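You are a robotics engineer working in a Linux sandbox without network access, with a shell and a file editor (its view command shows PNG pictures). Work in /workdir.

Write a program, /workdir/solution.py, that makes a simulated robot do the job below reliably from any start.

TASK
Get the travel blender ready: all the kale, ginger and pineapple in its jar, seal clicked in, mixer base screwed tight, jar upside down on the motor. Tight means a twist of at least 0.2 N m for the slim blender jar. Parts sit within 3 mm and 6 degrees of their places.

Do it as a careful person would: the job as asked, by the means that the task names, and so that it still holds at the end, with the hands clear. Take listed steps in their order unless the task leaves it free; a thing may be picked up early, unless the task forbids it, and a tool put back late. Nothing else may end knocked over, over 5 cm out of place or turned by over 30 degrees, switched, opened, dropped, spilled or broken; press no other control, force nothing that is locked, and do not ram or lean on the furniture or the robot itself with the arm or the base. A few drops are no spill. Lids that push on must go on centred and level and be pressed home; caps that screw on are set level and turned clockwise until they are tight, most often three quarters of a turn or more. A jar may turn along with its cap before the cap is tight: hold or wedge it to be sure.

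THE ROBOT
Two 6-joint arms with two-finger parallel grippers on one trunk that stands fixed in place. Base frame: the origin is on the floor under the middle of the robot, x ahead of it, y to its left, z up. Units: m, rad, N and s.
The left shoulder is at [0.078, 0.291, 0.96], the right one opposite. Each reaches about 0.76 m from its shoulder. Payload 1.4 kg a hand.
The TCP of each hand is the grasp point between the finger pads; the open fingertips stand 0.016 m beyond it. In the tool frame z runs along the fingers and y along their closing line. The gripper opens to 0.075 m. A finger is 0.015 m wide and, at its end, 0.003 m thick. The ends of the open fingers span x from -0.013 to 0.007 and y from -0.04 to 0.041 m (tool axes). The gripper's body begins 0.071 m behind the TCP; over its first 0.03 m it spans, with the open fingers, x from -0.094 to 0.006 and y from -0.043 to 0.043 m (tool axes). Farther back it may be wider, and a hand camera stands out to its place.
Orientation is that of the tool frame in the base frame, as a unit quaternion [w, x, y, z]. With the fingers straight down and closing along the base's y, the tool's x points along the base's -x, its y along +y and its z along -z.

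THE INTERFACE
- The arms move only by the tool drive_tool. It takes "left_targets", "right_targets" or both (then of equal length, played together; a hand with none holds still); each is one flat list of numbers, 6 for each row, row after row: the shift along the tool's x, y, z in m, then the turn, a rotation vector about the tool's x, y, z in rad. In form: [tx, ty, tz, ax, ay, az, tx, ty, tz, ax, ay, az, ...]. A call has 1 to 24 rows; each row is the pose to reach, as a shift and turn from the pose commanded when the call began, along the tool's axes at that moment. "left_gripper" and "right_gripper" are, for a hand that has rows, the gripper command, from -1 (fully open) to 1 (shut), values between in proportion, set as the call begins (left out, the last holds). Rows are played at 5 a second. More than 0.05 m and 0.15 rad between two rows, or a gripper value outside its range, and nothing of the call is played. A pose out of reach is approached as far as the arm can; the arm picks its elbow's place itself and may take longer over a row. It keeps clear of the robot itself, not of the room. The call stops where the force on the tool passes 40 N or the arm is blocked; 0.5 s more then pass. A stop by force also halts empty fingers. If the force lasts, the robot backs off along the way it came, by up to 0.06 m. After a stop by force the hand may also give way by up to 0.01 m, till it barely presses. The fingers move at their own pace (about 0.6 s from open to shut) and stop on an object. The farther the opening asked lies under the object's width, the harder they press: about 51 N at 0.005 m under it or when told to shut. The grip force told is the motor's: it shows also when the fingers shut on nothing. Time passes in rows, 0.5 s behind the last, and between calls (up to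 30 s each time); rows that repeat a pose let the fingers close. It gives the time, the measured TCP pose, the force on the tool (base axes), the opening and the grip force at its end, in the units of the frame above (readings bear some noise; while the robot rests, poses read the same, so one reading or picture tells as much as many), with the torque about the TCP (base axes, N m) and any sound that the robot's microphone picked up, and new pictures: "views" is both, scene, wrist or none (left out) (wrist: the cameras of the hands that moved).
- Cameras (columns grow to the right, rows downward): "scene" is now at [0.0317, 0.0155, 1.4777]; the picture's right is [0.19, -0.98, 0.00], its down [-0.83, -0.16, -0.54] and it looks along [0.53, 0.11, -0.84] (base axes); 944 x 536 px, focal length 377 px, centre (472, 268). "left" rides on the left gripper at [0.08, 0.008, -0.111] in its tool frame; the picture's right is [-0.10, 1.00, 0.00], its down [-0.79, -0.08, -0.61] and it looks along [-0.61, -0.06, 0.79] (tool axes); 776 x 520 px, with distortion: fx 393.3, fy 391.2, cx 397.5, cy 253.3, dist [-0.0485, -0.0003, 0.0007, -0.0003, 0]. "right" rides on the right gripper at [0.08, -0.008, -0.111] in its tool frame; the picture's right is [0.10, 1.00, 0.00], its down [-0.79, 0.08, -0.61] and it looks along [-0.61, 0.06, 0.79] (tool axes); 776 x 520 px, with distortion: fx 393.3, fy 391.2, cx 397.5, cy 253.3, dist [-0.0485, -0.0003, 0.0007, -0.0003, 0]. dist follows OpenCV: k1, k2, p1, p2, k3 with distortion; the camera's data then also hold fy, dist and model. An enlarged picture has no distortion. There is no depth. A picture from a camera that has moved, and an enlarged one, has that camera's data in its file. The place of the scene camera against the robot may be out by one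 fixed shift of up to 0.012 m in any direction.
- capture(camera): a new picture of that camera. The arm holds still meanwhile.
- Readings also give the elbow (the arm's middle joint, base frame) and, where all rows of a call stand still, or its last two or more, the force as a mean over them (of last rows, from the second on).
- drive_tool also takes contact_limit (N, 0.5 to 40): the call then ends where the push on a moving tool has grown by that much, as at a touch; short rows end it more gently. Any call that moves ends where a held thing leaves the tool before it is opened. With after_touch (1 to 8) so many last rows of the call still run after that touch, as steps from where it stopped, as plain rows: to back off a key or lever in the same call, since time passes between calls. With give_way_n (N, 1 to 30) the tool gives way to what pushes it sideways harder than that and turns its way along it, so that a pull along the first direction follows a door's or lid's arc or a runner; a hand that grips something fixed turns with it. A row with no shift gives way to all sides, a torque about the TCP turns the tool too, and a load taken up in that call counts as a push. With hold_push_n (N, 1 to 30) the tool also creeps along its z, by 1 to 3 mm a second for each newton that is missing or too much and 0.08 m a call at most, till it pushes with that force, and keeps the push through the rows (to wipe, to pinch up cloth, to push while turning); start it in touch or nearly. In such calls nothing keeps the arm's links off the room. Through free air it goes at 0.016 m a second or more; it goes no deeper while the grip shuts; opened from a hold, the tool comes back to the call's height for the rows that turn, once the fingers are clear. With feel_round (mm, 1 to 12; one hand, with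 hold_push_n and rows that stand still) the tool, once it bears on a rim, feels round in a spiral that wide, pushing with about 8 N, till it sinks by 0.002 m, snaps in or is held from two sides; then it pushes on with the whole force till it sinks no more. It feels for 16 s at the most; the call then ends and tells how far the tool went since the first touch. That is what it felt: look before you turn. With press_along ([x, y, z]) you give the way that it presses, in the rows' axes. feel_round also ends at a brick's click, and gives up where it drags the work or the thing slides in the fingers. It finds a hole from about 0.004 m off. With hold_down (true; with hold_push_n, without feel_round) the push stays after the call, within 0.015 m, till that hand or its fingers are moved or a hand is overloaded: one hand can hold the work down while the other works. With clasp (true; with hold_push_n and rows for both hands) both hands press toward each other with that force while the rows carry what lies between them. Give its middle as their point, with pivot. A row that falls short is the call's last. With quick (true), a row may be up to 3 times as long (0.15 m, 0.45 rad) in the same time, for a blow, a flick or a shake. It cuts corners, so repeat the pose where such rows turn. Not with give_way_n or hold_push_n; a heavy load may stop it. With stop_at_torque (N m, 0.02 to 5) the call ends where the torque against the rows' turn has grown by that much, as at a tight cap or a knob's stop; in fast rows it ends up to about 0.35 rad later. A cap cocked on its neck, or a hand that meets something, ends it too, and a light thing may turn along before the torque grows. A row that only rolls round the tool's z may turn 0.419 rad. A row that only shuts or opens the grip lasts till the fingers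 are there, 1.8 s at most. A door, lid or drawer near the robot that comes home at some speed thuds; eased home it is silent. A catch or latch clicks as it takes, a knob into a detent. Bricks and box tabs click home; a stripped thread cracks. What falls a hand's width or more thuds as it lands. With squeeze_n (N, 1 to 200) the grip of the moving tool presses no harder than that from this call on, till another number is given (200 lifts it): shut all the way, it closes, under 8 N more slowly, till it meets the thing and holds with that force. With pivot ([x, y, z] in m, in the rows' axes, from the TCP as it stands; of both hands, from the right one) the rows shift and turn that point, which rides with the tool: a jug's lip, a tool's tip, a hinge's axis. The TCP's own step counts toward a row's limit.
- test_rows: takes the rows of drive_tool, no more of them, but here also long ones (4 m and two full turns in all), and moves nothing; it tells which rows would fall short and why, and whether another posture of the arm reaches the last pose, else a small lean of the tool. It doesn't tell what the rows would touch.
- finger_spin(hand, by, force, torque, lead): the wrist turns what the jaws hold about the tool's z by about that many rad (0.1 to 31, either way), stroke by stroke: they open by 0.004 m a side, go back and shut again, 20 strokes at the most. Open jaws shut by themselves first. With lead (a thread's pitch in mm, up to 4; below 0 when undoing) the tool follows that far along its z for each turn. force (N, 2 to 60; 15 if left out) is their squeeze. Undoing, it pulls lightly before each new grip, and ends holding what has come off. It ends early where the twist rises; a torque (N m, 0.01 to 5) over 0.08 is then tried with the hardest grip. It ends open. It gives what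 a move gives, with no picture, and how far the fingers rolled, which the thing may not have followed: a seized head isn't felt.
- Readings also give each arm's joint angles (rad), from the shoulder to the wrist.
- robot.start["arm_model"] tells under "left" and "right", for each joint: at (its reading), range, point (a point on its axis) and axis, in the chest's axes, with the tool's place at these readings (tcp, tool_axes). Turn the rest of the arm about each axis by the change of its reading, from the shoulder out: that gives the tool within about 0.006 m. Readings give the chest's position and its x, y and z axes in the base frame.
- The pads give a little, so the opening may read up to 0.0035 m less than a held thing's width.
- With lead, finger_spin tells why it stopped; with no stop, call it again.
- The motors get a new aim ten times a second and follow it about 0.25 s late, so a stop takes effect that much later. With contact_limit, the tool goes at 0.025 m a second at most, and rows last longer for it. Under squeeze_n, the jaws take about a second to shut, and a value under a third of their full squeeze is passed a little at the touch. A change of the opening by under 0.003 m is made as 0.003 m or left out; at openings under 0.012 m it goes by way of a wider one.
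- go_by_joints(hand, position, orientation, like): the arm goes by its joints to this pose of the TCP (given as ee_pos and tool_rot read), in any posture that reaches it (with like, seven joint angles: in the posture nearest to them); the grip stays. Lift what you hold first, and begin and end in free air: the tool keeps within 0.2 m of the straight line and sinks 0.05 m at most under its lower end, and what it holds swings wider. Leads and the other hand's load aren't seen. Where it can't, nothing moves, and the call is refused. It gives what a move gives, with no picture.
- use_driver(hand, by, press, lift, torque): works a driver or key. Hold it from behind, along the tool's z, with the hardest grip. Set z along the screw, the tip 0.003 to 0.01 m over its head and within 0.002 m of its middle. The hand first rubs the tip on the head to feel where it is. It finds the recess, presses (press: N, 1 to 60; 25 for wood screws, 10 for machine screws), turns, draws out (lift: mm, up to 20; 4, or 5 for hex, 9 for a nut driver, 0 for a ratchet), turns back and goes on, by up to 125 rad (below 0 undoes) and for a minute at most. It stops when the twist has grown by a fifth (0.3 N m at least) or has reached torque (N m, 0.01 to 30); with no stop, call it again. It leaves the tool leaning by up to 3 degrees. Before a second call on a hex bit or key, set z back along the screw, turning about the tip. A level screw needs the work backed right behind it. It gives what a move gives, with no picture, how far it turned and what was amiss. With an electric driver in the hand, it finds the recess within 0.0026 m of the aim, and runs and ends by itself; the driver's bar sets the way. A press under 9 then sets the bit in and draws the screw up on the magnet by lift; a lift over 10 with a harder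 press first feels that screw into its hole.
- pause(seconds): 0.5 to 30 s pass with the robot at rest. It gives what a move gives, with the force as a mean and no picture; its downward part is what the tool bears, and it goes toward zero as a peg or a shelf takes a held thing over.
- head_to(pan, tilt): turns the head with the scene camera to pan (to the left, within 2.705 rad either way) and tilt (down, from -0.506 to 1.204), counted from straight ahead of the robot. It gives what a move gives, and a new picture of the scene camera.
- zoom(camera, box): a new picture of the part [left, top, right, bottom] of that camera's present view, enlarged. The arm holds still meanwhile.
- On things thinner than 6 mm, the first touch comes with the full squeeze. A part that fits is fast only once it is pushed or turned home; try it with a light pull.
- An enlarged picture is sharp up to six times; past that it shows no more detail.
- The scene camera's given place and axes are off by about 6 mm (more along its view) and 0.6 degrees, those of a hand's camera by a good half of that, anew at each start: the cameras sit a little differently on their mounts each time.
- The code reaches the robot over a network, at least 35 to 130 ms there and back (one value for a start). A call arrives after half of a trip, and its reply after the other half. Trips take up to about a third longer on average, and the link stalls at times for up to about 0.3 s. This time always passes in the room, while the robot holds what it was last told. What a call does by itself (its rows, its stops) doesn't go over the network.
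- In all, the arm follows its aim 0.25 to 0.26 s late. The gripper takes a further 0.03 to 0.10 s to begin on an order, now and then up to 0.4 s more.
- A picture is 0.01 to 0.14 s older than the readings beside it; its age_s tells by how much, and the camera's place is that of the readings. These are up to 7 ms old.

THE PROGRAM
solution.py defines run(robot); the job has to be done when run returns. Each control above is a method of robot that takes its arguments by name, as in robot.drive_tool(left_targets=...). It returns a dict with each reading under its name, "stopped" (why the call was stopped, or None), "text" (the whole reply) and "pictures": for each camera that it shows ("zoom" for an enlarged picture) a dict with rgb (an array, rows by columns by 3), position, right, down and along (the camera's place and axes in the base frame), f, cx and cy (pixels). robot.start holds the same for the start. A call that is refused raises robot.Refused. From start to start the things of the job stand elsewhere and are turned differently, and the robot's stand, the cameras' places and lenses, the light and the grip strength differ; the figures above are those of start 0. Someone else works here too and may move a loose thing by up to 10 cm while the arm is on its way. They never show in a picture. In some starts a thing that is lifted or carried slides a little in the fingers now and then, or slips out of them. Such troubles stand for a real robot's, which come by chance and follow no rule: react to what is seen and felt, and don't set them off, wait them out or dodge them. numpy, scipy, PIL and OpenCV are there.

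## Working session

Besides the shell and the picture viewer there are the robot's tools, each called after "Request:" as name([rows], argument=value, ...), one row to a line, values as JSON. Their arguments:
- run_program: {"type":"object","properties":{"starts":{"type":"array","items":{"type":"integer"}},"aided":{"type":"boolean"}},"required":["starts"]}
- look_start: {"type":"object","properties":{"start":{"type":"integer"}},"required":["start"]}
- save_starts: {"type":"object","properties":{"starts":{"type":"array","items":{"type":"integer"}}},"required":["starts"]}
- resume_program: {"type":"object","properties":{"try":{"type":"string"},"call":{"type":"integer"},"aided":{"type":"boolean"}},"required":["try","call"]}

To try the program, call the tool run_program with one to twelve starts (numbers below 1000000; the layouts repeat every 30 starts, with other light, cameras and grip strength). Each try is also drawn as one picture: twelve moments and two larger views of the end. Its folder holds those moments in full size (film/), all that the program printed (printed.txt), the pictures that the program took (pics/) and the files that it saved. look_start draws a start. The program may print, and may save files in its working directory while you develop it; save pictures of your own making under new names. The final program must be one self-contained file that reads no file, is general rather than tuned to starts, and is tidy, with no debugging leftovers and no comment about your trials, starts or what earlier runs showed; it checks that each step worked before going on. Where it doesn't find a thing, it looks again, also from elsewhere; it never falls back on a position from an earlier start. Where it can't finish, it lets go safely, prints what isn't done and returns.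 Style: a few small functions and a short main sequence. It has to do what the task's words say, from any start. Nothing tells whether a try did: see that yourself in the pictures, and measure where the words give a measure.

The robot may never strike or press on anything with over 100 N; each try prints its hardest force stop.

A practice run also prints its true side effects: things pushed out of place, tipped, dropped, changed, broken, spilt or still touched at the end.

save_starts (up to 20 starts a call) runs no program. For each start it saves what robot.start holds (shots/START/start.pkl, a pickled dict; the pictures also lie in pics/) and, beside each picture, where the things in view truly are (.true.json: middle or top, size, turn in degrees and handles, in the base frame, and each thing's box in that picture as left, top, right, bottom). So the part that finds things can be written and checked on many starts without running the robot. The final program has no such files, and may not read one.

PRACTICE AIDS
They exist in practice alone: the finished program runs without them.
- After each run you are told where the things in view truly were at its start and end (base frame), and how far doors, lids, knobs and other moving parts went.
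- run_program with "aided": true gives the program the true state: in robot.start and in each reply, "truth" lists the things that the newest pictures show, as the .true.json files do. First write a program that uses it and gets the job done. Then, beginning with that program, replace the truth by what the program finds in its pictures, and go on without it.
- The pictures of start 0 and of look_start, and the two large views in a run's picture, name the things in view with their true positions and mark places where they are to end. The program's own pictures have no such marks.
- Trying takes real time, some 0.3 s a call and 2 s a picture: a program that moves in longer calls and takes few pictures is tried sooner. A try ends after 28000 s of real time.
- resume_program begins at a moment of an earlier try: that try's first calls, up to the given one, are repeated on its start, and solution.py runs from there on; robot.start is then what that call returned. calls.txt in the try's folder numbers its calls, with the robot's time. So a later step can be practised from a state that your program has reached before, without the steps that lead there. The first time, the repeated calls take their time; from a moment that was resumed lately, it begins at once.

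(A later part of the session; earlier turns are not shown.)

View /workdir/pics/a.png

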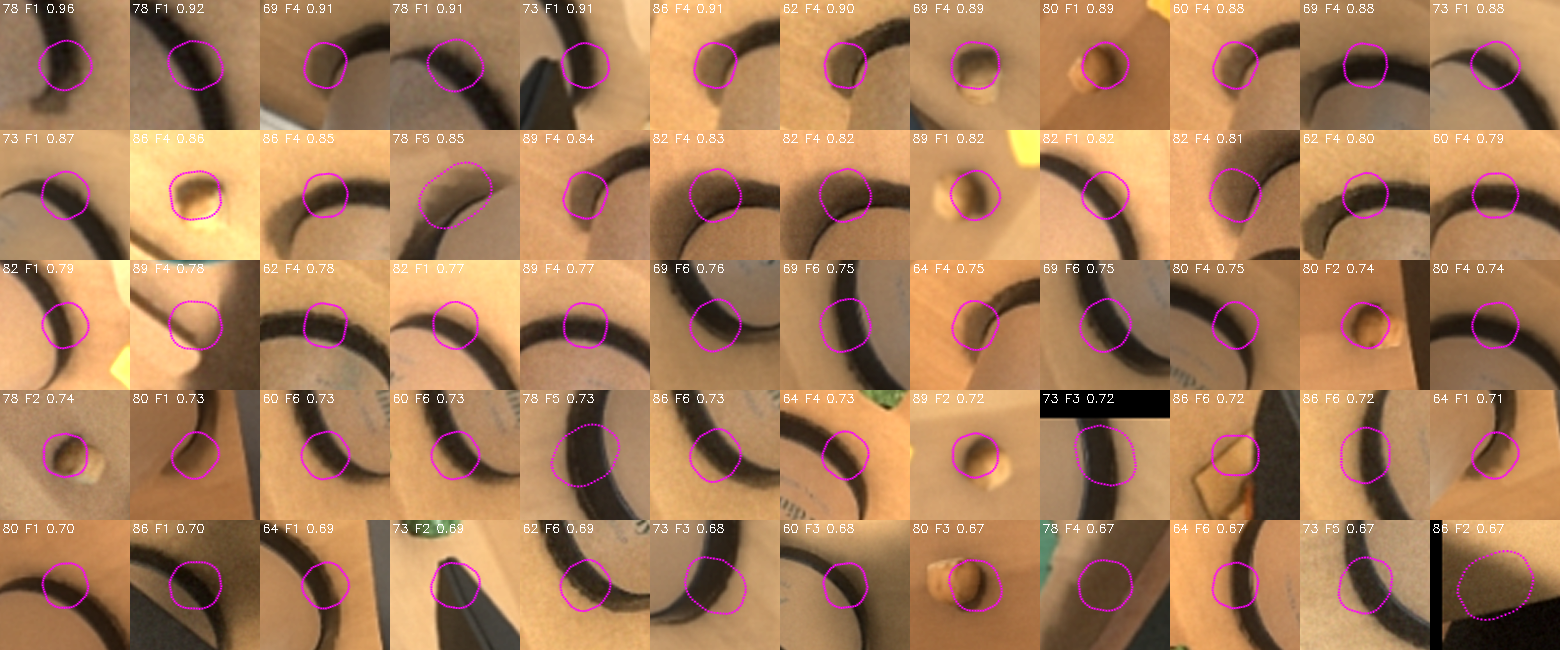

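```bash
cd /workdir/dev && wc -l p*_*.py && cat p1_geometry.py p2_views.py p3_outlines.py
```

```text
  130 p1_geometry.py
   94 p2_views.py
   88 p3_outlines.py
   98 p4_room.py
  135 p5_calibration.py
  180 p6_motion.py
  129 p7_looking.py
  159 p8_handling.py
  244 p9_steps.py
 1257 total
"""Gets the travel blender ready: food in the jar, seal clicked in, base screwed on, jar on the motor.

The head camera maps the grain of the table. Every picture of a hand camera is matched to that map,
which calibrates both arms and all three cameras; the things are then measured by their outlines.
"""
from collections import namedtuple
from functools import partial
from itertools import product

import cv2
import numpy as np
from scipy.spatial.transform import Rotation

# ---------------------------------------------------------------- geometry and the arms' kinematics

UP = np.array([0.0, 0.0, 1.0])
SIDE = {"left": 1.0, "right": -1.0}
OTHER = {"left": "right", "right": "left"}
UPPER_ARM, FOREARM, FOREARM_BEND, WRIST_LINK = 0.264, 0.2522, 0.2402, 0.0739
WRIST_IN_TOOL = np.array([-0.0441, 0.0, -0.1663])
LOW = np.array([-2.583, -1.536, 0.035, -1.536, 0.035, -2.059])
HIGH = np.array([3.019, 2.059, 3.054, 1.536, 3.107, 2.059])
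PARK = np.array([0.0, -0.9, 2.0, 0.2, np.pi / 2, 0.0])
FULL_OPENING = 0.075
RANDOM = np.random.default_rng(0)


class Failed(Exception):
    """A step did not work."""


def norm(v):
    return np.linalg.norm(v, axis=-1)


def unit(v):
    return v / norm(v)[..., None]


def vector(x, y, z):
    return np.stack(np.broadcast_arrays(x, y, z), -1).astype(float)


def rot(v):
    v = np.array(v, float)
    return Rotation.from_rotvec(v.reshape(-1, 3)).as_matrix().reshape(v.shape[:-1] + (3, 3))


def rotvec(R):
    return Rotation.from_matrix(R.reshape(-1, 3, 3).copy()).as_rotvec().reshape(R.shape[:-2] + (3,))


def pose(R=np.eye(3), p=(0, 0, 0)):
    T = np.zeros(np.broadcast_shapes(R.shape[:-2], np.shape(p)[:-1]) + (4, 4))
    T[..., :3, :3], T[..., :3, 3], T[..., 3, 3] = R, p, 1
    return T


def shift(x=0.0, y=0.0, z=0.0):
    return pose(p=vector(x, y, z))


def twist(x, about=np.zeros(3)):
    """The pose that turns by x[:3] about a point and shifts by x[3:]."""
    R = rot(x[..., :3])
    return pose(R, about - R @ about + x[..., 3:])


def spin(angle):
    return pose(rot(vector(0, 0, angle)))


def nudge(T, x):
    """T turned about its own origin by x[:3] and shifted by x[3:], both in the base's axes."""
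    return pose(rot(x[..., :3]) @ T[..., :3, :3], T[..., :3, 3] + x[..., 3:])


def offset(A, B):
    """The nudge that takes B to A."""
    return np.concatenate([rotvec(A[..., :3, :3] @ np.swapaxes(B[..., :3, :3], -1, -2)), A[..., :3, 3] - B[..., :3, 3]], -1)


def bearing(v):
    return np.arctan2(v[..., 1], v[..., 0])


def apply(T, points):
    return np.asarray(points) @ np.swapaxes(T[..., :3, :3], -1, -2) + (T[:3, 3] if T.ndim == 2 else T[..., None, :3, 3])


inv = np.linalg.inv


def aim(heading, slant, roll=0.0):
    """Tool axes with the fingers `slant` from straight down toward `heading`, rolled about themselves."""
    return rot(vector(0, 0, heading)) @ rot(vector(0, np.pi - slant, 0)) @ rot(vector(0, 0, roll))


def between(A, B, count):
    """`count` evenly spaced poses on the straight way from A to B, ending with B."""
    return nudge(A, np.linspace(0, offset(B, A), count + 1)[1:])


def chain(hand, q):
    """The poses of the upper arm, the forearm, the wrist link and the tool at the joint angles q."""
    s, q = SIDE[hand], np.moveaxis(q, -1, 0)
    upper = pose(rot(vector(0, 0, -s * q[0])), [0.06, 0.3 * s, 0.96]) @ pose(rot(vector(0, q[1], 0)), [0.02, 0, 0])
    fore = upper @ pose(rot(vector(0, q[2] - FOREARM_BEND, 0)), [0, 0, UPPER_ARM])
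    wrist = fore @ pose(rot(vector(0, q[3] + FOREARM_BEND, 0)), [0, 0, FOREARM])
    swing = rot(vector(s * (np.pi / 2 - q[4]), 0, 0)) @ rot(vector(0, 0, -s * q[5]))
    return upper, fore, wrist, wrist @ pose(swing, [0, 0, WRIST_LINK]) @ pose(p=-WRIST_IN_TOOL)


def joints(hand, T):
    """The joint angles for tool poses, and the elbow's margin to full stretch (below 0: out of reach)."""
    s = SIDE[hand]
    wrist = T[..., :3, 3] + T[..., :3, :3] @ WRIST_IN_TOOL - [0.06, 0.3 * s, 0.96]
    heading = bearing(wrist)
    R = rot(vector(0, 0, -heading)) @ T[..., :3, :3]
    pitch = (np.arctan2(R[..., 0, 2], R[..., 2, 2]) + 1) % (2 * np.pi) - 1
    swing = np.arcsin(np.clip(R[..., 1, 2], -1, 1))
    roll = np.arctan2(R[..., 1, 0], R[..., 1, 1])
    x = norm(wrist[..., :2]) - 0.02 - WRIST_LINK * np.sin(pitch)
    z = wrist[..., 2] - WRIST_LINK * np.cos(pitch)
    cosine = (x * x + z * z - UPPER_ARM ** 2 - FOREARM ** 2) / (2 * UPPER_ARM * FOREARM)
    bend = np.arccos(np.clip(cosine, -1, 1))
    lift = np.arctan2(x, z) - np.arctan2(FOREARM * np.sin(bend), UPPER_ARM + FOREARM * np.cos(bend))
    elbow = bend + FOREARM_BEND
    return np.stack([-s * heading, lift, elbow, pitch - lift - elbow, np.pi / 2 + s * swing, -s * roll], -1), 2 * (0.985 - cosine)

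# ---------------------------------------------------------------- pictures

TABLE = 0.74


def blur(image, sigma):
    return cv2.GaussianBlur(image.astype(np.float32), (0, 0), sigma)


def grow(mask, radius):
    """The mask widened by so many pixels, or narrowed if the radius is below 0."""
    disc = cv2.getStructuringElement(cv2.MORPH_ELLIPSE, (2 * abs(radius) + 1,) * 2)
    return (cv2.dilate if radius > 0 else cv2.erode)(mask.astype(np.uint8), disc) > 0


def grid(low, high, step, z=TABLE):
    """Points that fill a level rectangle; rows run along x and columns along y."""
    return vector(np.arange(low[0], high[0], step)[:, None], np.arange(low[1], high[1], step), z)


def camera_pose(picture):
    return pose(rot(rotvec(np.transpose([picture[axis] for axis in ("right", "down", "along")]))), picture["position"])


def stitch(pictures):
    """One picture of the whole table from the head camera's picture and enlarged parts of it."""
    f, centre = pictures[-1]["f"], pictures[-1]["f"] * np.array([1.05, 0.5])
    rgb = np.zeros((*np.int32(2 * centre[::-1]), 3), np.uint8)
    for part in pictures:
        k = f / part["f"]
        move = np.c_[k * np.eye(2), centre - 0.5 - k * (np.array([part["cx"], part["cy"]]) - 0.5)]
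        cv2.warpAffine(part["rgb"], move, rgb.shape[1::-1], rgb, borderMode=cv2.BORDER_TRANSPARENT)
    return {"rgb": rgb, "f": f, "cx": centre[0], "cy": centre[1]}


def ramp(x, low, high):
    return np.clip((x - low) / (high - low), 0, 1)


def wood_colour(tint, typical):
    """The commonest tint near the typical one."""
    for radius in (0.2, 0.12, 0.08):
        typical = np.median(np.r_[tint[norm((tint - typical) * [1, 1.6]) < radius], [typical] * 300], 0)
    return typical


# Maps that make a material stand out, from log brightness and from yellowness and redness beside the table's wood.
MAPS = {
    "light": lambda light, yellow, red: light,
    "edge": lambda light, yellow, red: light / 0.12,
    "tan edge": lambda light, yellow, red: np.where(grow((abs(yellow) > 0.3) | (abs(red) > 0.17), 2), np.nan, light / 0.15),
    "dark": lambda light, yellow, red: -light / 0.4,
    "haze": lambda light, yellow, red: np.where(grow((abs(yellow) > 0.33) | (abs(red) > 0.22), 1), np.nan, -yellow / 0.07),
    "wood": lambda light, yellow, red: grow((abs(blur(yellow, 1.5)) < 0.16) & (abs(blur(red, 1.5)) < 0.08), -2),
    "grey": lambda light, yellow, red: ramp(yellow, -0.15, -0.35) * ramp(red, -0.45, -0.38),
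    "green": lambda light, yellow, red: 2 * ramp(red, -0.05, -0.3) * ramp(yellow, -0.45, -0.3),
    "yellow": lambda light, yellow, red: 2 * ramp(yellow, 0.05, 0.35) * ramp(red, 0.2, 0.08),
    "teal": lambda light, yellow, red: 2 * ramp(red, -0.03, -0.35) * ramp(yellow, -0.1, -0.3),
    "orange": lambda light, yellow, red: 2 * ramp(red, 0.12, 0.45) * ramp(yellow, 0.0, 0.15),
}


class View:
    """A picture with its lens and the camera's pose."""

    def __init__(self, picture, T, wood=(0.54, 0.28)):
        self.T, self.rgb, self.maps = T, picture["rgb"], {}
        self.f = np.float32([picture["f"], picture.get("fy", picture["f"])])
        self.centre = np.float32([picture["cx"], picture["cy"]]) - 0.5
        self.dist = np.float32(picture.get("dist", np.zeros(5)))
        r, g, b = cv2.split(blur(self.rgb, 0.7) + 6)
        yellow, red = np.log(r * g / b ** 2) / 2, np.log(r / g)
        self.wood = wood_colour(np.c_[yellow[::4, ::4].ravel(), red[::4, ::4].ravel()], wood).tolist()
        self.channels = np.log((r + g + b) / 3), yellow - self.wood[0], red - self.wood[1]

    def map(self, name):
        if name not in self.maps:
            self.maps = dict(list(self.maps.items())[-2:], **{name: np.asarray(MAPS[name](*self.channels), np.float32)})
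        return self.maps[name]

    def project(self, points, T=None):
        into = np.float32(inv(self.T if T is None else T))
        x, y, z = (into[:3, :3] @ np.float32(points).reshape(-1, 3).T + into[:3, 3:]).reshape(3, *points.shape[:-1])
        x, y = x / np.maximum(z, 1e-4), y / np.maximum(z, 1e-4)
        if self.dist.any():
            k1, k2, p1, p2, _ = self.dist
            r2 = np.minimum(x * x + y * y, 3)
            k = 1 + k1 * r2 + k2 * r2 * r2 + 2 * p1 * y + 2 * p2 * x
            x, y = k * x + p2 * r2, k * y + p1 * r2
        return np.stack([x * self.f[0] + self.centre[0], y * self.f[1] + self.centre[1]], -1)

    def sample(self, name, points, T=None, outside=0.0):
        """A map's values where a two-dimensional array of points shows."""
        return cv2.remap(self.map(name), self.project(points, T).clip(-9, 9999), None, cv2.INTER_LINEAR, borderValue=outside)
# ---------------------------------------------------------------- finding things by their outlines


def lathe(*profile):
    """Points on circles about z, each given as radius and height."""
    angles = np.linspace(0, 2 * np.pi, 48, endpoint=False)
    return np.concatenate([vector(r * np.cos(angles), r * np.sin(angles), z) for r, z in profile])


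def block(x, y, z, rounding=0.0005, at=(0, 0, 0)):
    """Points on a box with rounded edges that stands on the given point."""
    ways = unit(np.mgrid[-5:6:2, -5:6:2, -5:6:2].reshape(3, -1).T)
    return np.sign(ways) * (vector(x, y, z) / 2 - rounding) + ways * rounding + [0, 0, z / 2] + at


BITE, BOARD, REST = 0.023, 0.012, 0.015
RING_R, RING_HOLE, RING_H = 0.0266, 0.0209, 0.004
BASE_R, BASE_H, BASE_FLOOR = 0.03, 0.036, 0.018
JAR_R, JAR_H, NECK_R, NECK_H = 0.03, 0.155, 0.0265, 0.018
MOTOR_R, MOTOR_H, WELL_DEPTH = 0.048, 0.102, 0.02
BLENDER_H = JAR_H + BASE_FLOOR + RING_H
JAR = lathe((JAR_R - 0.002, 0), (JAR_R, 0.003), (JAR_R, JAR_H - NECK_H), (NECK_R, JAR_H))

# Each thing is a list of convex parts: points on it, the map in which it stands out, and its weight (below 0: a hole).
SHAPES = {
    "kale": [(block(0.024, 0.024, 0.024, 0.009), "green", 1)],
    "ginger": [(block(0.022, 0.021, 0.022, 0.009), "tan edge", 1)],
    "pineapple": [(block(BITE, BITE, BITE, 0.0025), "yellow", 1)],
    "ring": [(lathe((RING_R, 0), (RING_R, RING_H)), "orange", 1), (lathe((RING_HOLE - 0.001, RING_H / 2)), "orange", -0.5)],
    "base": [(lathe((BASE_R - 0.0015, 0), (BASE_R - 0.0005, BASE_H)), "teal", 1)],
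    "jar": [(JAR * [0.93, 0.93, 1], "haze", 1), (JAR, "edge", 0.7), (lathe((NECK_R, JAR_H)), "haze", 0.3)],
    "blender": [(lathe((BASE_R, BLENDER_H - BASE_H), (BASE_R - 0.001, BLENDER_H - 0.001)), "teal", 1), (JAR, "edge", 0.5)],
    "motor": [(lathe((0.0388, 0.081), (0.0367, MOTOR_H)), "dark", 1), (lathe((MOTOR_R, 0), (MOTOR_R, 0.008), (0.0367, MOTOR_H)), "dark", 0.7)],
    "board": [(np.concatenate([lathe((0.015, 0), (0.015, BOARD)) + (x, y, 0) for x in (-0.1, 0.1) for y in (-0.06, 0.06)]), "edge", 1)],
    "rest": [(block(0.08, 0.072, 0.004), "edge", 1)] + [(block(0.07, 0.008, 0.011, at=(0, y, 0.004)), "edge", 0.5) for y in (-0.012, 0.012)],
}


def outline(cloud, eye, count):
    """Evenly spread points on the silhouette of a convex cloud, and the outward direction at each."""
    rays = cloud - eye
    axes = np.linalg.svd(rays.mean(0)[None])[2]
    flat = rays @ axes[1:].T / abs(rays @ axes[:1].T)
    hull = cv2.convexHull(flat.astype(np.float32), returnPoints=False)[:, 0]
    hull = np.r_[hull, hull[0]]
    length = np.r_[0, np.cumsum(norm(np.diff(flat[hull], axis=0)))]
    along = np.linspace(0, length[-1], count, endpoint=False)
    points = np.transpose([np.interp(along, length, c) for c in cloud[hull].T])
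    out = unit(np.cross(np.diff(cloud[hull], axis=0)[np.searchsorted(length, along, "right") - 1], points - eye))
    return points, out * np.sign(np.sum(out * (points - cloud.mean(0))))


def contrast(view, shape, T, poses, width=0.0, count=80):
    """How well the picture shows the shape's outline, as it is at T, at each of the poses: from 0 to 1."""
    eye = apply(inv(T), view.T[:3, 3])
    total = 0
    for cloud, name, weight in shape:
        points, out = outline(cloud, eye, count)
        out *= np.maximum(width, 1.8 * norm(points - eye) / view.f[0])[:, None]
        step = np.subtract(*(view.sample(name, apply(poses, points + side * out), outside=np.nan) for side in (-1, 1)))
        step = np.tanh(np.nan_to_num(step))
        total = total + (abs(step * weight) if "edge" in name else step * weight).mean(-1)
    return total / sum(abs(part[2]) for part in shape)


def fit(views, shape, T, spread):
    """The pose near T at which the outline suits the views best, and its score."""
    spread = np.array(spread, float)
    for _ in range(9):
        steps = RANDOM.normal(size=(100 * np.count_nonzero(spread), 6)) * spread
        scores = np.mean([contrast(view, shape, T, nudge(T, steps), 0.6 * spread[3:].max()) for view in views], 0)
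        best = steps[np.argsort(-scores)[:len(steps) // 12]]
        T, spread = nudge(T, best.mean(0)), np.minimum(0.35 * spread + best.std(0), 0.8 * spread)
    return np.mean([contrast(view, shape, T, T[None]) for view in views]), T


def search(view, kind, spots, count=1, yaws=None):
    """The best few places among the spots for an upright thing, as score and pose, the best first."""
    shape, eye = SHAPES[kind], view.T[:3, 3]
    poses = shift(*spots.T) @ spin(bearing(spots - eye)) if yaws is None else shift(*spots.T) @ spin(RANDOM.uniform(*yaws, len(spots)))
    middle = poses[norm(spots - spots.mean(0)).argmin()]
    scores = np.concatenate([contrast(view, shape, middle, part, 0.004, 32) for part in np.array_split(poses, len(poses) // 9000 + 1)])
    found = []
    while len(found) < count + 2 and scores.max() > 0.1:
        best = scores.argmax()
        found.append(fit([view], shape, poses[best], [0, 0, 0 if yaws is None else np.ptp(yaws) / 5, 0.004, 0.004, 0]))
        scores[norm(spots - spots[best]) < 0.02] = 0
    return sorted(found, key=lambda f: -f[0])[:count]
```

```bash
cd /workdir/dev && cat p4_room.py p5_calibration.py p6_motion.py
```

```text
# ---------------------------------------------------------------- the table and what stands round it

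MAP_LOW, MAP_HIGH, MAP_STEP = (0.1, -0.8), (1.0, 0.7), 0.0015


def box(T, low, high, corner=0.0):
    """A box with rounded upright edges, by its corners in the frame T: the way into its own frame, its half size, the rounding."""
    return inv(T @ shift(*np.add(low, high) / 2)), np.subtract(high, low) / 2, corner


def box_distance(points, into, half, corner):
    local = (into[:3, :3] @ points.reshape(-1, 3).T + into[:3, 3:]).reshape(3, *points.shape[:-1])
    x, y, z = abs(local[0]) - half[0] + corner, abs(local[1]) - half[1] + corner, abs(local[2]) - half[2]
    level = np.sqrt(x.clip(0) ** 2 + y.clip(0) ** 2) + np.maximum(x, y).clip(max=0) - corner
    return np.sqrt(level.clip(0) ** 2 + z.clip(0) ** 2) + np.maximum(level, z).clip(max=0)


def largest(mask):
    _, labels, stats, _ = cv2.connectedComponentsWithStats(mask.astype(np.uint8))
    return labels == 1 + np.r_[stats[1:, 4], 0].argmax()


def grain(light, mask, fine, coarse):
    """The pattern of the wood between two scales."""
    mask = mask.astype(np.float32)
    fine, coarse = (blur(light * mask, s) / (blur(mask, s) + 1e-4) for s in (fine, coarse))
    return np.tanh((fine - coarse) / 0.03) * mask


def plank_direction(points, pattern):
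    """The heading across the planks: seen from there the pattern lines up best."""
    headings = np.arange(-1.2, 1.2, 0.004)
    lines = [np.bincount(np.int32((points[:, :2] @ [np.cos(h), np.sin(h)] + 2) / 0.003), pattern) for h in headings]
    return headings[np.argmax([np.sum(line ** 2) for line in lines])]


def find_leaflets(feet, frame):
    """Boxes for the leaning leaflets, from points where paper starts behind wood."""
    boxes = []
    while len(feet) > 40 and len(boxes) < 4:
        turns = frame @ spin(np.arange(-0.4, 0.4, 0.01))
        depth = np.rint(apply(inv(turns), feet)[..., 0] / 0.006).astype(int)
        votes = np.array([np.bincount(d.clip(0, 299), minlength=300) for d in depth])
        k, at = np.unravel_index(votes.argmax(), votes.shape)
        if votes[k, at] < 40:
            break
        ends = np.percentile(apply(inv(turns[k]), feet[depth[k] == at])[:, 1], [2, 98])
        sheet = turns[k] @ shift(at * 0.006) @ pose(rot([0, 0.45, 0]))
        boxes.append(box(sheet, (-0.003, ends[0] - 0.02, 0), (0.2, ends[1] + 0.02, 0.3)))
        feet = feet[abs(depth[k] - at) > 3]
    return boxes


class Room:
    """The table, the walls, the leaflets, the pack and the chopping board, as the head camera shows them."""

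    def __init__(self, view):
        ground = grid(MAP_LOW, MAP_HIGH, MAP_STEP)
        wood = view.sample("wood", ground) > 0.9
        top = largest(grow(grow(wood, -4), 4))
        pattern = grain(view.sample("light", ground), top, 1.5, 8)
        self.frame = shift(z=TABLE) @ spin(plank_direction(ground[top][::3], pattern[top][::3]))
        (self.front, right), (back, _) = np.percentile(apply(inv(self.frame), ground[top])[:, :2], [0.02, 99.98], 0)
        self.table = box(self.frame, (self.front, right, -0.2), (back, 2, 0))
        self.boxes = [box(self.frame, (-2, right - 0.5, -1), (2, right - 0.003, 2)), box(self.frame, (back, -2, -1), (2, 2, 2))]
        inside = box_distance(ground - 0.1 * UP, *self.table) < -0.004
        grey = grow(grow(view.sample("grey", ground) > 0.5, -8), 8)
        before = view.sample("grey", ground - 0.012 * self.frame[:3, 0]) < 0.3
        self.boxes += find_leaflets(ground[grey & ~grow(grey, -1) & before & inside], self.frame)
        pack = ground[largest(view.sample("yellow", ground + 0.036 * UP) * inside * self.is_open(ground) > 1)]
        if len(pack) > 900:
            (x, y), size, angle = cv2.minAreaRect(pack[:, :2].astype(np.float32))
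            half = np.add(size, 0.03) / 2
            self.boxes.append(box(shift(x, y, TABLE) @ spin(np.radians(angle)), (*-half, 0), (*half, 0.038)))
        self.board = self.find_board(view)
        self.ground = self.surface(ground).astype(np.float32)
        self.bare = inside & (abs(box_distance(ground, *self.board)) > 0.012) & self.is_open(ground)

    def is_open(self, points):
        """Whether the points of the table's plane lie on it, clear of what stands there for good."""
        clear = np.min([box_distance(points, *b) for b in self.boxes], 0) > 0.008
        return clear & (box_distance(points - 0.1 * UP, *self.table) < 0)

    def find_board(self, view):
        spots = self.spots(0.003, 0.07)
        yaw = bearing(self.frame[:3, 1])
        _, T = search(view, "board", spots[spots[:, 0] < 0.65], 5, (yaw - 0.2, yaw + 0.2))[0]
        return box(T, (-0.115, -0.075, -0.1), (0.115, 0.075, BOARD), 0.015)

    def spots(self, step=0.004, margin=0.01):
        """Places where something may stand."""
        points = grid(MAP_LOW, MAP_HIGH, step).reshape(-1, 3)
        return points[self.is_open(points) & (box_distance(points - 0.1 * UP, *self.table) < -margin)]

    def surface(self, points):
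        """The points moved down or up onto the table or the board."""
        points = points * [1, 1, 0] + TABLE * UP
        return points + (box_distance(points, *self.board) < 0)[..., None] * BOARD * UP
# ---------------------------------------------------------------- calibration by the grain of the table

SLACK = np.repeat([0.003, 0.0007], 3)
HEAD_SPREAD = np.repeat([0.008, 0.006], 3)
ARM_SPREAD = np.r_[0.008, 0.01, 0.01, 0.05, 0.05, 0.05, np.repeat([0.004, 0.0025, 0.004], 3), 0.01, 0.003, 0.003]
TIP_CORNERS = np.array([[0.005, -0.0396, 0.016], [0.005, 0.0396, 0.016]])


def patterns(views, poses, ground, bare, scales):
    """The grain on the ground as each view shows it, and where both see bare wood."""
    for view, T in zip(views, poses):
        bare = bare & (view.sample("wood", ground, T) > 0.99)
    return *(grain(view.sample("light", ground, T), bare, *scales) for view, T in zip(views, poses)), bare


def align_roughly(view, head, guesses, ground, bare):
    """The guess of the camera's pose that suits the head camera's map best, shifted along the table to fit."""
    ground, bare, margin = ground[::2, ::2], bare[::2, ::2], 14
    mapped = np.pad(patterns([head], [head.T], ground, bare, (1, 4))[0], margin)
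    found = []
    for T in guesses:
        seen, mask = patterns([view], [T], ground, bare, (1, 4))
        scores = cv2.matchTemplate(mapped, seen, cv2.TM_CCORR) / np.sqrt(mask.sum() + 1)
        steps = np.subtract(np.unravel_index(scores.argmax(), scores.shape), margin)
        found.append((scores.max(), shift(*steps * 2 * MAP_STEP) @ T))
    return max(found, key=lambda f: f[0])[1]


def align(view, head, T, ground, bare):
    """The poses of both cameras at which their pictures of the grain agree, the weights of that finding, and its quality."""
    poses, stiffness = np.array([T, head.T]), np.diag(np.repeat([100, 300, 400, 600], 3))
    for scales in [(3, 9)] * 3 + [(2, 6)] * 3 + [(1.1, 4)] * 6:
        a, b, mask = patterns([view, head], poses, ground, bare, scales)
        a, b = (p / np.sqrt(blur(p * p, 9) + 1e-3) for p in (a, b))
        likeness = blur(a * b, 9)
        used = grow(mask, -1) & (likeness > 0)
        gx, gy = (g[used] for g in np.gradient((a + b) / 2, MAP_STEP))
        columns = []
        for sign, pose_ in zip((1, -1), poses):
            ray = ground[used] - pose_[:3, 3]
            slope = sign * vector(gx, gy, -(gx * ray[:, 0] + gy * ray[:, 1]) / ray[:, 2])
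            columns += [np.cross(ray, slope), slope]
        weight = (likeness / np.sqrt(1 + (a - b) ** 2))[used, None] / 4
        J, miss = np.hstack(columns) * weight, (a - b)[used] * weight[:, 0]
        poses = nudge(poses, 1.5 * np.linalg.solve(J.T @ J + stiffness ** 2, J.T @ miss).reshape(2, 6))
    weights = np.linalg.qr(np.r_[np.c_[J[:, :6], J], np.eye(18)[:6] / SLACK[:, None], np.zeros((12, 18))], mode="r")[6:, 6:]
    return poses, weights, np.sum(likeness[mask]) / (mask.sum() + 1500)


def find_fingertips(views, mount):
    """The rays to the open fingers' outermost corners, which are dark in all the pictures."""
    light, lens = np.percentile([view.map("light") for view in views], 70, 0), views[0]
    tips = []
    for u, v in np.int32(lens.project(TIP_CORNERS, mount)):
        patch = cv2.resize(np.exp(light[v - 25:v + 25, u - 25:u + 25]), None, fx=4, fy=4)
        rows, columns = np.nonzero(largest(patch < np.percentile(patch, [3, 70]).mean()))
        end = rows < rows.min() + 12
        tips.append(np.array([columns[end].mean(), rows[end].mean() - 7]) / 4 + (u - 25.375, v - 25.375))
    return cv2.undistortPoints((np.array(tips)[:, None] - lens.centre) / lens.f, np.eye(3), lens.dist)[:, 0]


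class Calibration:
    """The errors of the head camera's place and, for each arm, of its joints, its camera's mount and its stand."""

    def __init__(self, head, mounts):
        self.nominal_head, self.mounts, self.matches = head, mounts, {hand: [] for hand in SIDE}
        self.fingertips = {}
        self.spread = np.r_[HEAD_SPREAD, ARM_SPREAD, ARM_SPREAD]
        self.x = self.prior = 0 * self.spread
        self.covariance = np.diag(self.spread ** 2)

    def errors(self, hand, x=None):
        joint, mount, stand = np.reshape((self.x if x is None else x)[6:], (2, 3, 6))[int(hand == "right")]
        return joint, twist(mount), twist(stand, np.array([0.06, 0.3 * SIDE[hand], 0.96]))

    def head(self, x=None):
        return nudge(self.nominal_head, (self.x if x is None else x)[:6])

    def links(self, hand, q, x=None):
        joint, _, stand = self.errors(hand, x)
        return [stand @ link for link in chain(hand, q + joint)]

    def camera(self, hand, q, x=None):
        return self.links(hand, q, x)[-1] @ self.mounts[hand] @ self.errors(hand, x)[1]

    def joints(self, hand, T):
        """The joint readings at which the tool is truly at T, and the least margin to a joint's limit."""
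        joint, _, stand = self.errors(hand)
        q, stretch = joints(hand, inv(stand) @ T)
        q = q - joint
        return q, np.minimum(np.minimum(q - LOW, HIGH - q).min(-1), stretch)

    def misfit(self, x):
        misses = [(x - self.prior) / self.spread]
        for hand in SIDE:
            if self.matches[hand]:
                q, poses, weights = map(np.array, zip(*self.matches[hand]))
                miss = np.einsum("nij,nj->ni", weights, np.c_[offset(self.camera(hand, q, x), poses[:, 0]), offset(self.head(x), poses[:, 1])])
                misses.append((miss / (1 + np.sum(miss ** 2, 1, keepdims=True) / 25) ** 0.25).ravel())
        for hand, rays in self.fingertips.items():
            tips = apply(inv(self.mounts[hand] @ self.errors(hand, x)[1]), TIP_CORNERS)
            misses.append((tips[:, :2] / tips[:, 2:] - rays).ravel() / 0.0018)
        return np.concatenate(misses)

    def add(self, hand, q, view, head, room):
        """Matches a picture of a hand camera to the head camera's map and, if it fits, learns from it."""
        near = room.bare & (view.sample("wood", room.ground) > 0) & (norm(room.ground - view.T[:3, 3]) < 0.5)
        if near.sum() < 2000:
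            return
        window = tuple(slice(i.min(), i.max()) for i in np.nonzero(grow(near, 12)))
        ground, bare = room.ground[window], room.bare[window]
        draws = RANDOM.multivariate_normal(self.x, self.covariance, (40, 20, 8, 2)[min(len(self.matches[hand]), 3)])
        T = align_roughly(view, head, [view.T] + [self.camera(hand, q, x) for x in draws], ground, bare)
        poses, weights, quality = align(view, head, T, ground, bare)
        if quality > 0.3:
            self.matches[hand].append((q, poses, weights))
            self.adjust()
            return self.matches[hand][-1]

    def adjust(self):
        for _ in range(3):
            miss = self.misfit(self.x)
            J = np.transpose([self.misfit(self.x + step) - miss for step in 1e-6 * np.eye(len(self.x))]) / 1e-6
            self.covariance = inv(J.T @ J)
            self.x = self.x - self.covariance @ J.T @ miss

    def fix_head(self):
        """From now on the head camera's pose stays, so that places once measured stay true."""
        self.prior[:6], self.spread[:6] = self.x[:6], 1e-6

    def matched_camera(self, hand, q, poses, weights):
        """The camera's pose with what one match tells beyond the model."""
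        T = self.camera(hand, q)
        miss = weights @ np.r_[offset(T, poses[0]), offset(self.head(), poses[1])]
        return nudge(T, -SLACK ** 2 * (weights[:, :6].T @ miss))
# ---------------------------------------------------------------- moving without touching anything

# Spheres (x, y, z, radius) round a finger, from its pad outward, and round the hand and the links of the arm.
FINGER = np.array([[0.003, 0.002, 0.0135, 0.0025], [-0.003, 0.002, 0.0135, 0.0025], [-0.002, 0.003, 0.002, 0.007], [-0.001, 0.005, -0.013, 0.007],
                   [-0.013, 0.004, -0.013, 0.007], [-0.004, 0.008, -0.028, 0.01], [-0.022, 0.007, -0.028, 0.01], [-0.006, 0.014, -0.045, 0.013],
                   [-0.034, 0.012, -0.045, 0.013], [-0.006, 0.012, -0.063, 0.013], [-0.006, 0.032, -0.063, 0.013], [-0.035, 0.03, -0.063, 0.015],
                   [-0.056, 0.012, -0.061, 0.014], [-0.056, 0.03, -0.063, 0.014], [-0.078, 0.008, -0.065, 0.013], [-0.078, 0.028, -0.065, 0.013]])
PALM = np.array([[x, y, -0.082, 0.018] for x in (-0.01, -0.044, -0.078) for y in (-0.03, 0, 0.03)]
                + [[-0.078, 0, -0.1, 0.024], [-0.044, 0, -0.11, 0.037], [-0.044, 0, -0.14, 0.037], [0.01, 0, -0.121, 0.013],
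                   [0.035, 0, -0.121, 0.013], [0.06, 0, -0.121, 0.013], [0.086, 0, -0.119, 0.021]])
LINKS = (np.array([[0, 0, z, 0.05] for z in (0.1, 0.18, 0.264)]),
         np.array([[0, 0, z, 0.048] for z in (0.06, 0.12, 0.18, 0.252)]),
         np.array([[0, 0, 0.035, 0.042], [0, 0, 0.074, 0.045], [-0.04, 0, 0.074, 0.045], [-0.075, 0, 0.074, 0.043]]))
PLATFORM = box(np.eye(4), (-0.3, -0.43, 0.76), (0.162, 0.43, 0.875))
SIZES = {"kale": (0.016, BITE), "ginger": (0.015, BITE), "pineapple": (0.016, BITE), "ring": (RING_R, RING_H), "rest": (0.052, REST),
         "base": (BASE_R, BASE_H), "jar": (JAR_R, JAR_H), "motor": (0.044, MOTOR_H), "blender": (JAR_R, BLENDER_H)}


class Thing:
    """Something to handle, with the pose of the middle of its foot: in the base frame or, while it is held, in the tool's."""

    def __init__(self, kind, T):
        self.kind, self.T, (self.radius, self.height) = kind, T, SIZES[kind]

    @property
    def at(self):
        return self.T[:3, 3]

    def box(self):
        return box(self.T, (-self.radius, -self.radius, 0), (self.radius, self.radius, self.height), self.radius)

    def spheres(self):
        r = min(self.height / 2, 0.012)
        points = lathe(*[(max(self.radius - r, 0), z) for z in np.linspace(r, self.height - r, int(self.height / 0.03) + 1)])[::8]
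        return np.c_[apply(self.T, points), np.full(len(points), r)]


def steps_along(hand, path, pace):
    """Postures along a path of postures, so close together that each can be a row."""
    steps = []
    for a, b in zip(path, path[1:]):
        moves = chain(hand, np.linspace(a, b, 9))[-1]
        size = 8 * (norm(offset(moves[1:], moves[:-1]).reshape(-1, 2, 3)) / [0.13, 0.04]).max()
        steps += list(np.linspace(a, b, int(max(size, abs(b - a).max() / 0.18) / pace) + 2)[1:])
    return steps


class Rig:
    """The robot, with its calibration and what it knows of the things round it."""

    def __init__(self, robot):
        self.robot, self.state = robot, dict(robot.start)
        mounts = {hand: inv(chain(hand, self.q(hand))[-1]) @ camera_pose(robot.start["pictures"][hand]) for hand in SIDE}
        self.calibration = Calibration(None, mounts)
        self.room, self.head, self.things, self.held, self.heard = None, None, [], dict.fromkeys(SIDE), ""

    def do(self, control, **arguments):
        reply = getattr(self.robot, control)(**arguments)
        self.state.update(reply)
        self.heard += str(reply.get("heard", ""))
        return reply

    def all(self, *kinds):
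        return [thing for thing in self.things if thing.kind in kinds]

    def the(self, kind):
        return self.all(kind)[0]

    def q(self, hand):
        return np.delete(self.state[hand + "_joint angles"], 2)

    def tool(self, hand):
        return self.calibration.links(hand, self.q(hand))[-1]

    def opening(self, hand):
        return self.state[hand + "_opening"]

    def spheres(self, hand, q, opening=None, ignore=()):
        """The centres and radii of the spheres round an arm and its load at the postures q."""
        finger = FINGER + [0, (self.opening(hand) if opening is None else opening) / 2, 0, 0]
        load = [self.held[hand].spheres()] if self.held[hand] not in (None, *ignore) else []
        parts = [*LINKS, np.concatenate([PALM, finger, finger * [1, -1, 1, 1], *load])]
        centres = [apply(T, part[:, :3]) for T, part in zip(self.calibration.links(hand, q), parts)]
        return np.concatenate(centres, -2), np.concatenate(parts)[:, 3]

    def gaps(self, hand, q, opening=None, ignore=(), other=None):
        """How far each sphere keeps from everything, with the other arm where it is or at `other`; and the radii."""
        points, radii = self.spheres(hand, q, opening, ignore)
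        boxes = [self.room.table, self.room.board, PLATFORM, *self.room.boxes] + [t.box() for t in self.things if t not in ignore]
        others, sizes = self.spheres(OTHER[hand], self.q(OTHER[hand]) if other is None else other, None, ignore)
        squares = norm(points)[..., None] ** 2 + norm(others)[..., None, :] ** 2 - 2 * points @ np.swapaxes(others, -1, -2)
        return np.min([box_distance(points, *b) for b in boxes] + [(np.sqrt(abs(squares)) - sizes).min(-1)], 0) - radii, radii

    def clearance(self, hand, q):
        return self.gaps(hand, q)[0].min(-1)

    def ease(self, hand, poses):
        """How far the joints keep from their limits at all the poses in each column: 1 at best, below 0 out of reach."""
        return np.minimum(self.calibration.joints(hand, np.array(poses))[1].min(0) / 0.2, 1)

    def comfort(self, hand, poses, opening=None, ignore=(), other=PARK, limit=1.0):
        """Like `ease`, but also counts the room round the arm. Only some hundred of the likeliest columns are rated."""
        score = np.minimum(self.ease(hand, poses), limit)
        tried = np.argsort(-score - RANDOM.uniform(0, 0.5 * np.clip(score.max(), 0, 1), len(score)))[:250]
        rated, other = np.full(len(score), -99.0), np.broadcast_to(other, (len(score), 6))[tried]
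        for stage in poses:
            gaps, radii = self.gaps(hand, self.calibration.joints(hand, stage[tried])[0], opening, ignore, other)
            score[tried] = np.minimum(score[tried], (gaps / np.minimum(0.7 * radii, 0.02)).min(-1))
        rated[tried] = score[tried]
        return rated

    def route(self, hand, goal):
        """A short, free path of postures to the goal."""
        start = self.q(hand)
        needed = np.minimum(self.clearance(hand, np.array([start, goal])), 0.018) - 0.003

        def is_free(a, b):
            q = np.linspace(a, b, int(abs(b - a).max() / 0.025) + 2)
            rising = [least + 0.04 * norm(q - end) for least, end in zip(needed, (start, goal))]
            return all(self.clearance(hand, q) > np.minimum(0.015, np.minimum(*rising)))

        if is_free(start, goal):
            return [goal]
        swerve = RANDOM.normal(size=(400, 6)) * RANDOM.uniform(0.05, 0.6, (400, 1)) * [1, 1, 1, 0.2, 0.2, 0.2]
        swerve[:, 3] -= swerve[:, 1] + swerve[:, 2]
        stops = np.clip(start + RANDOM.uniform(-0.2, 1.2, (400, 1)).clip(0, 1) * (goal - start) + swerve, LOW, HIGH)
        stops = stops[self.clearance(hand, stops) > 0.02]
        firsts, lasts = [], []
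        for stop in sorted(stops, key=lambda q: norm(q - start) + norm(q - goal))[:120]:
            first, last = is_free(start, stop), is_free(stop, goal)
            firsts, lasts = firsts + [stop] * first, lasts + [stop] * last
            pairs = [(stop, b) for b in lasts[-6:] if first] + [(a, stop) for a in firsts[-6:] if last]
            for a, b in sorted(pairs, key=lambda pair: norm(pair[0] - pair[1])):
                if is_free(a, b):
                    return [a, goal] if a is b else [a, b, goal]
        raise Failed(f"there is no free way for the {hand} arm")

    def rows(self, hand, poses, opening=None, **options):
        """One call of drive_tool, with the poses given in the tool's own frame."""
        options[hand + "_targets"] = np.c_[poses[:, :3, 3], rotvec(poses[:, :3, :3])].ravel().tolist()
        if opening is not None:
            options[hand + "_gripper"] = float(np.clip(1 - 2 * opening / FULL_OPENING, -1, 1))
        return self.do("drive_tool", **options)

    def follow(self, hand, path, pace=1.0, **options):
        """Drives through the postures; fails where the arm is stopped."""
        while len(path):
            steps = steps_along(hand, [self.q(hand), *path], pace)
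            reply = self.rows(hand, inv(chain(hand, self.q(hand))[-1]) @ chain(hand, np.array(steps[:24]))[-1], **options)
            if reply["stopped"]:
                raise Failed(f"the {hand} arm was stopped: {reply['stopped']}")
            path, pace = steps[24:], 1.1

    def travel(self, hand, goal, opening=None):
        """Moves on a free path to a posture or a pose of the tool."""
        if opening is not None and abs(opening - self.opening(hand)) > 0.003:
            self.grip(hand, opening)
        self.follow(hand, self.route(hand, goal if goal.ndim == 1 else self.calibration.joints(hand, goal)[0]))

    def line(self, hand, A, B):
        """The postures on the straight way from A to B."""
        q, margin = self.calibration.joints(hand, between(A, B, int((norm(offset(B, A).reshape(2, 3)) / [0.1, 0.02]).max()) + 1))
        if margin.min() < -0.03:
            raise Failed(f"the {hand} arm cannot reach")
        return q

    def move(self, hand, T, pace=1.0, within=None, **options):
        """Moves the tool straight to T and, if asked, corrects until it is within so many metres of it."""
        self.follow(hand, self.line(hand, self.tool(hand), T), pace, **options)
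        for _ in range(3):
            if within and norm(offset(T, self.tool(hand)) * [0.1, 0.1, 0.1, 1, 1, 1]) > within:
                self.follow(hand, self.line(hand, self.tool(hand), T))

    def press(self, hand, force, rows=6, **options):
        """Lowers the tool till it bears down with that force."""
        return self.rows(hand, np.tile(np.eye(4), (rows, 1, 1)), hold_push_n=force, press_along=(-self.tool(hand)[2, :3]).tolist(), **options)

    def grip(self, hand, opening, force=200):
        self.rows(hand, np.eye(4)[None], opening, squeeze_n=force)
        return self.opening(hand)
```

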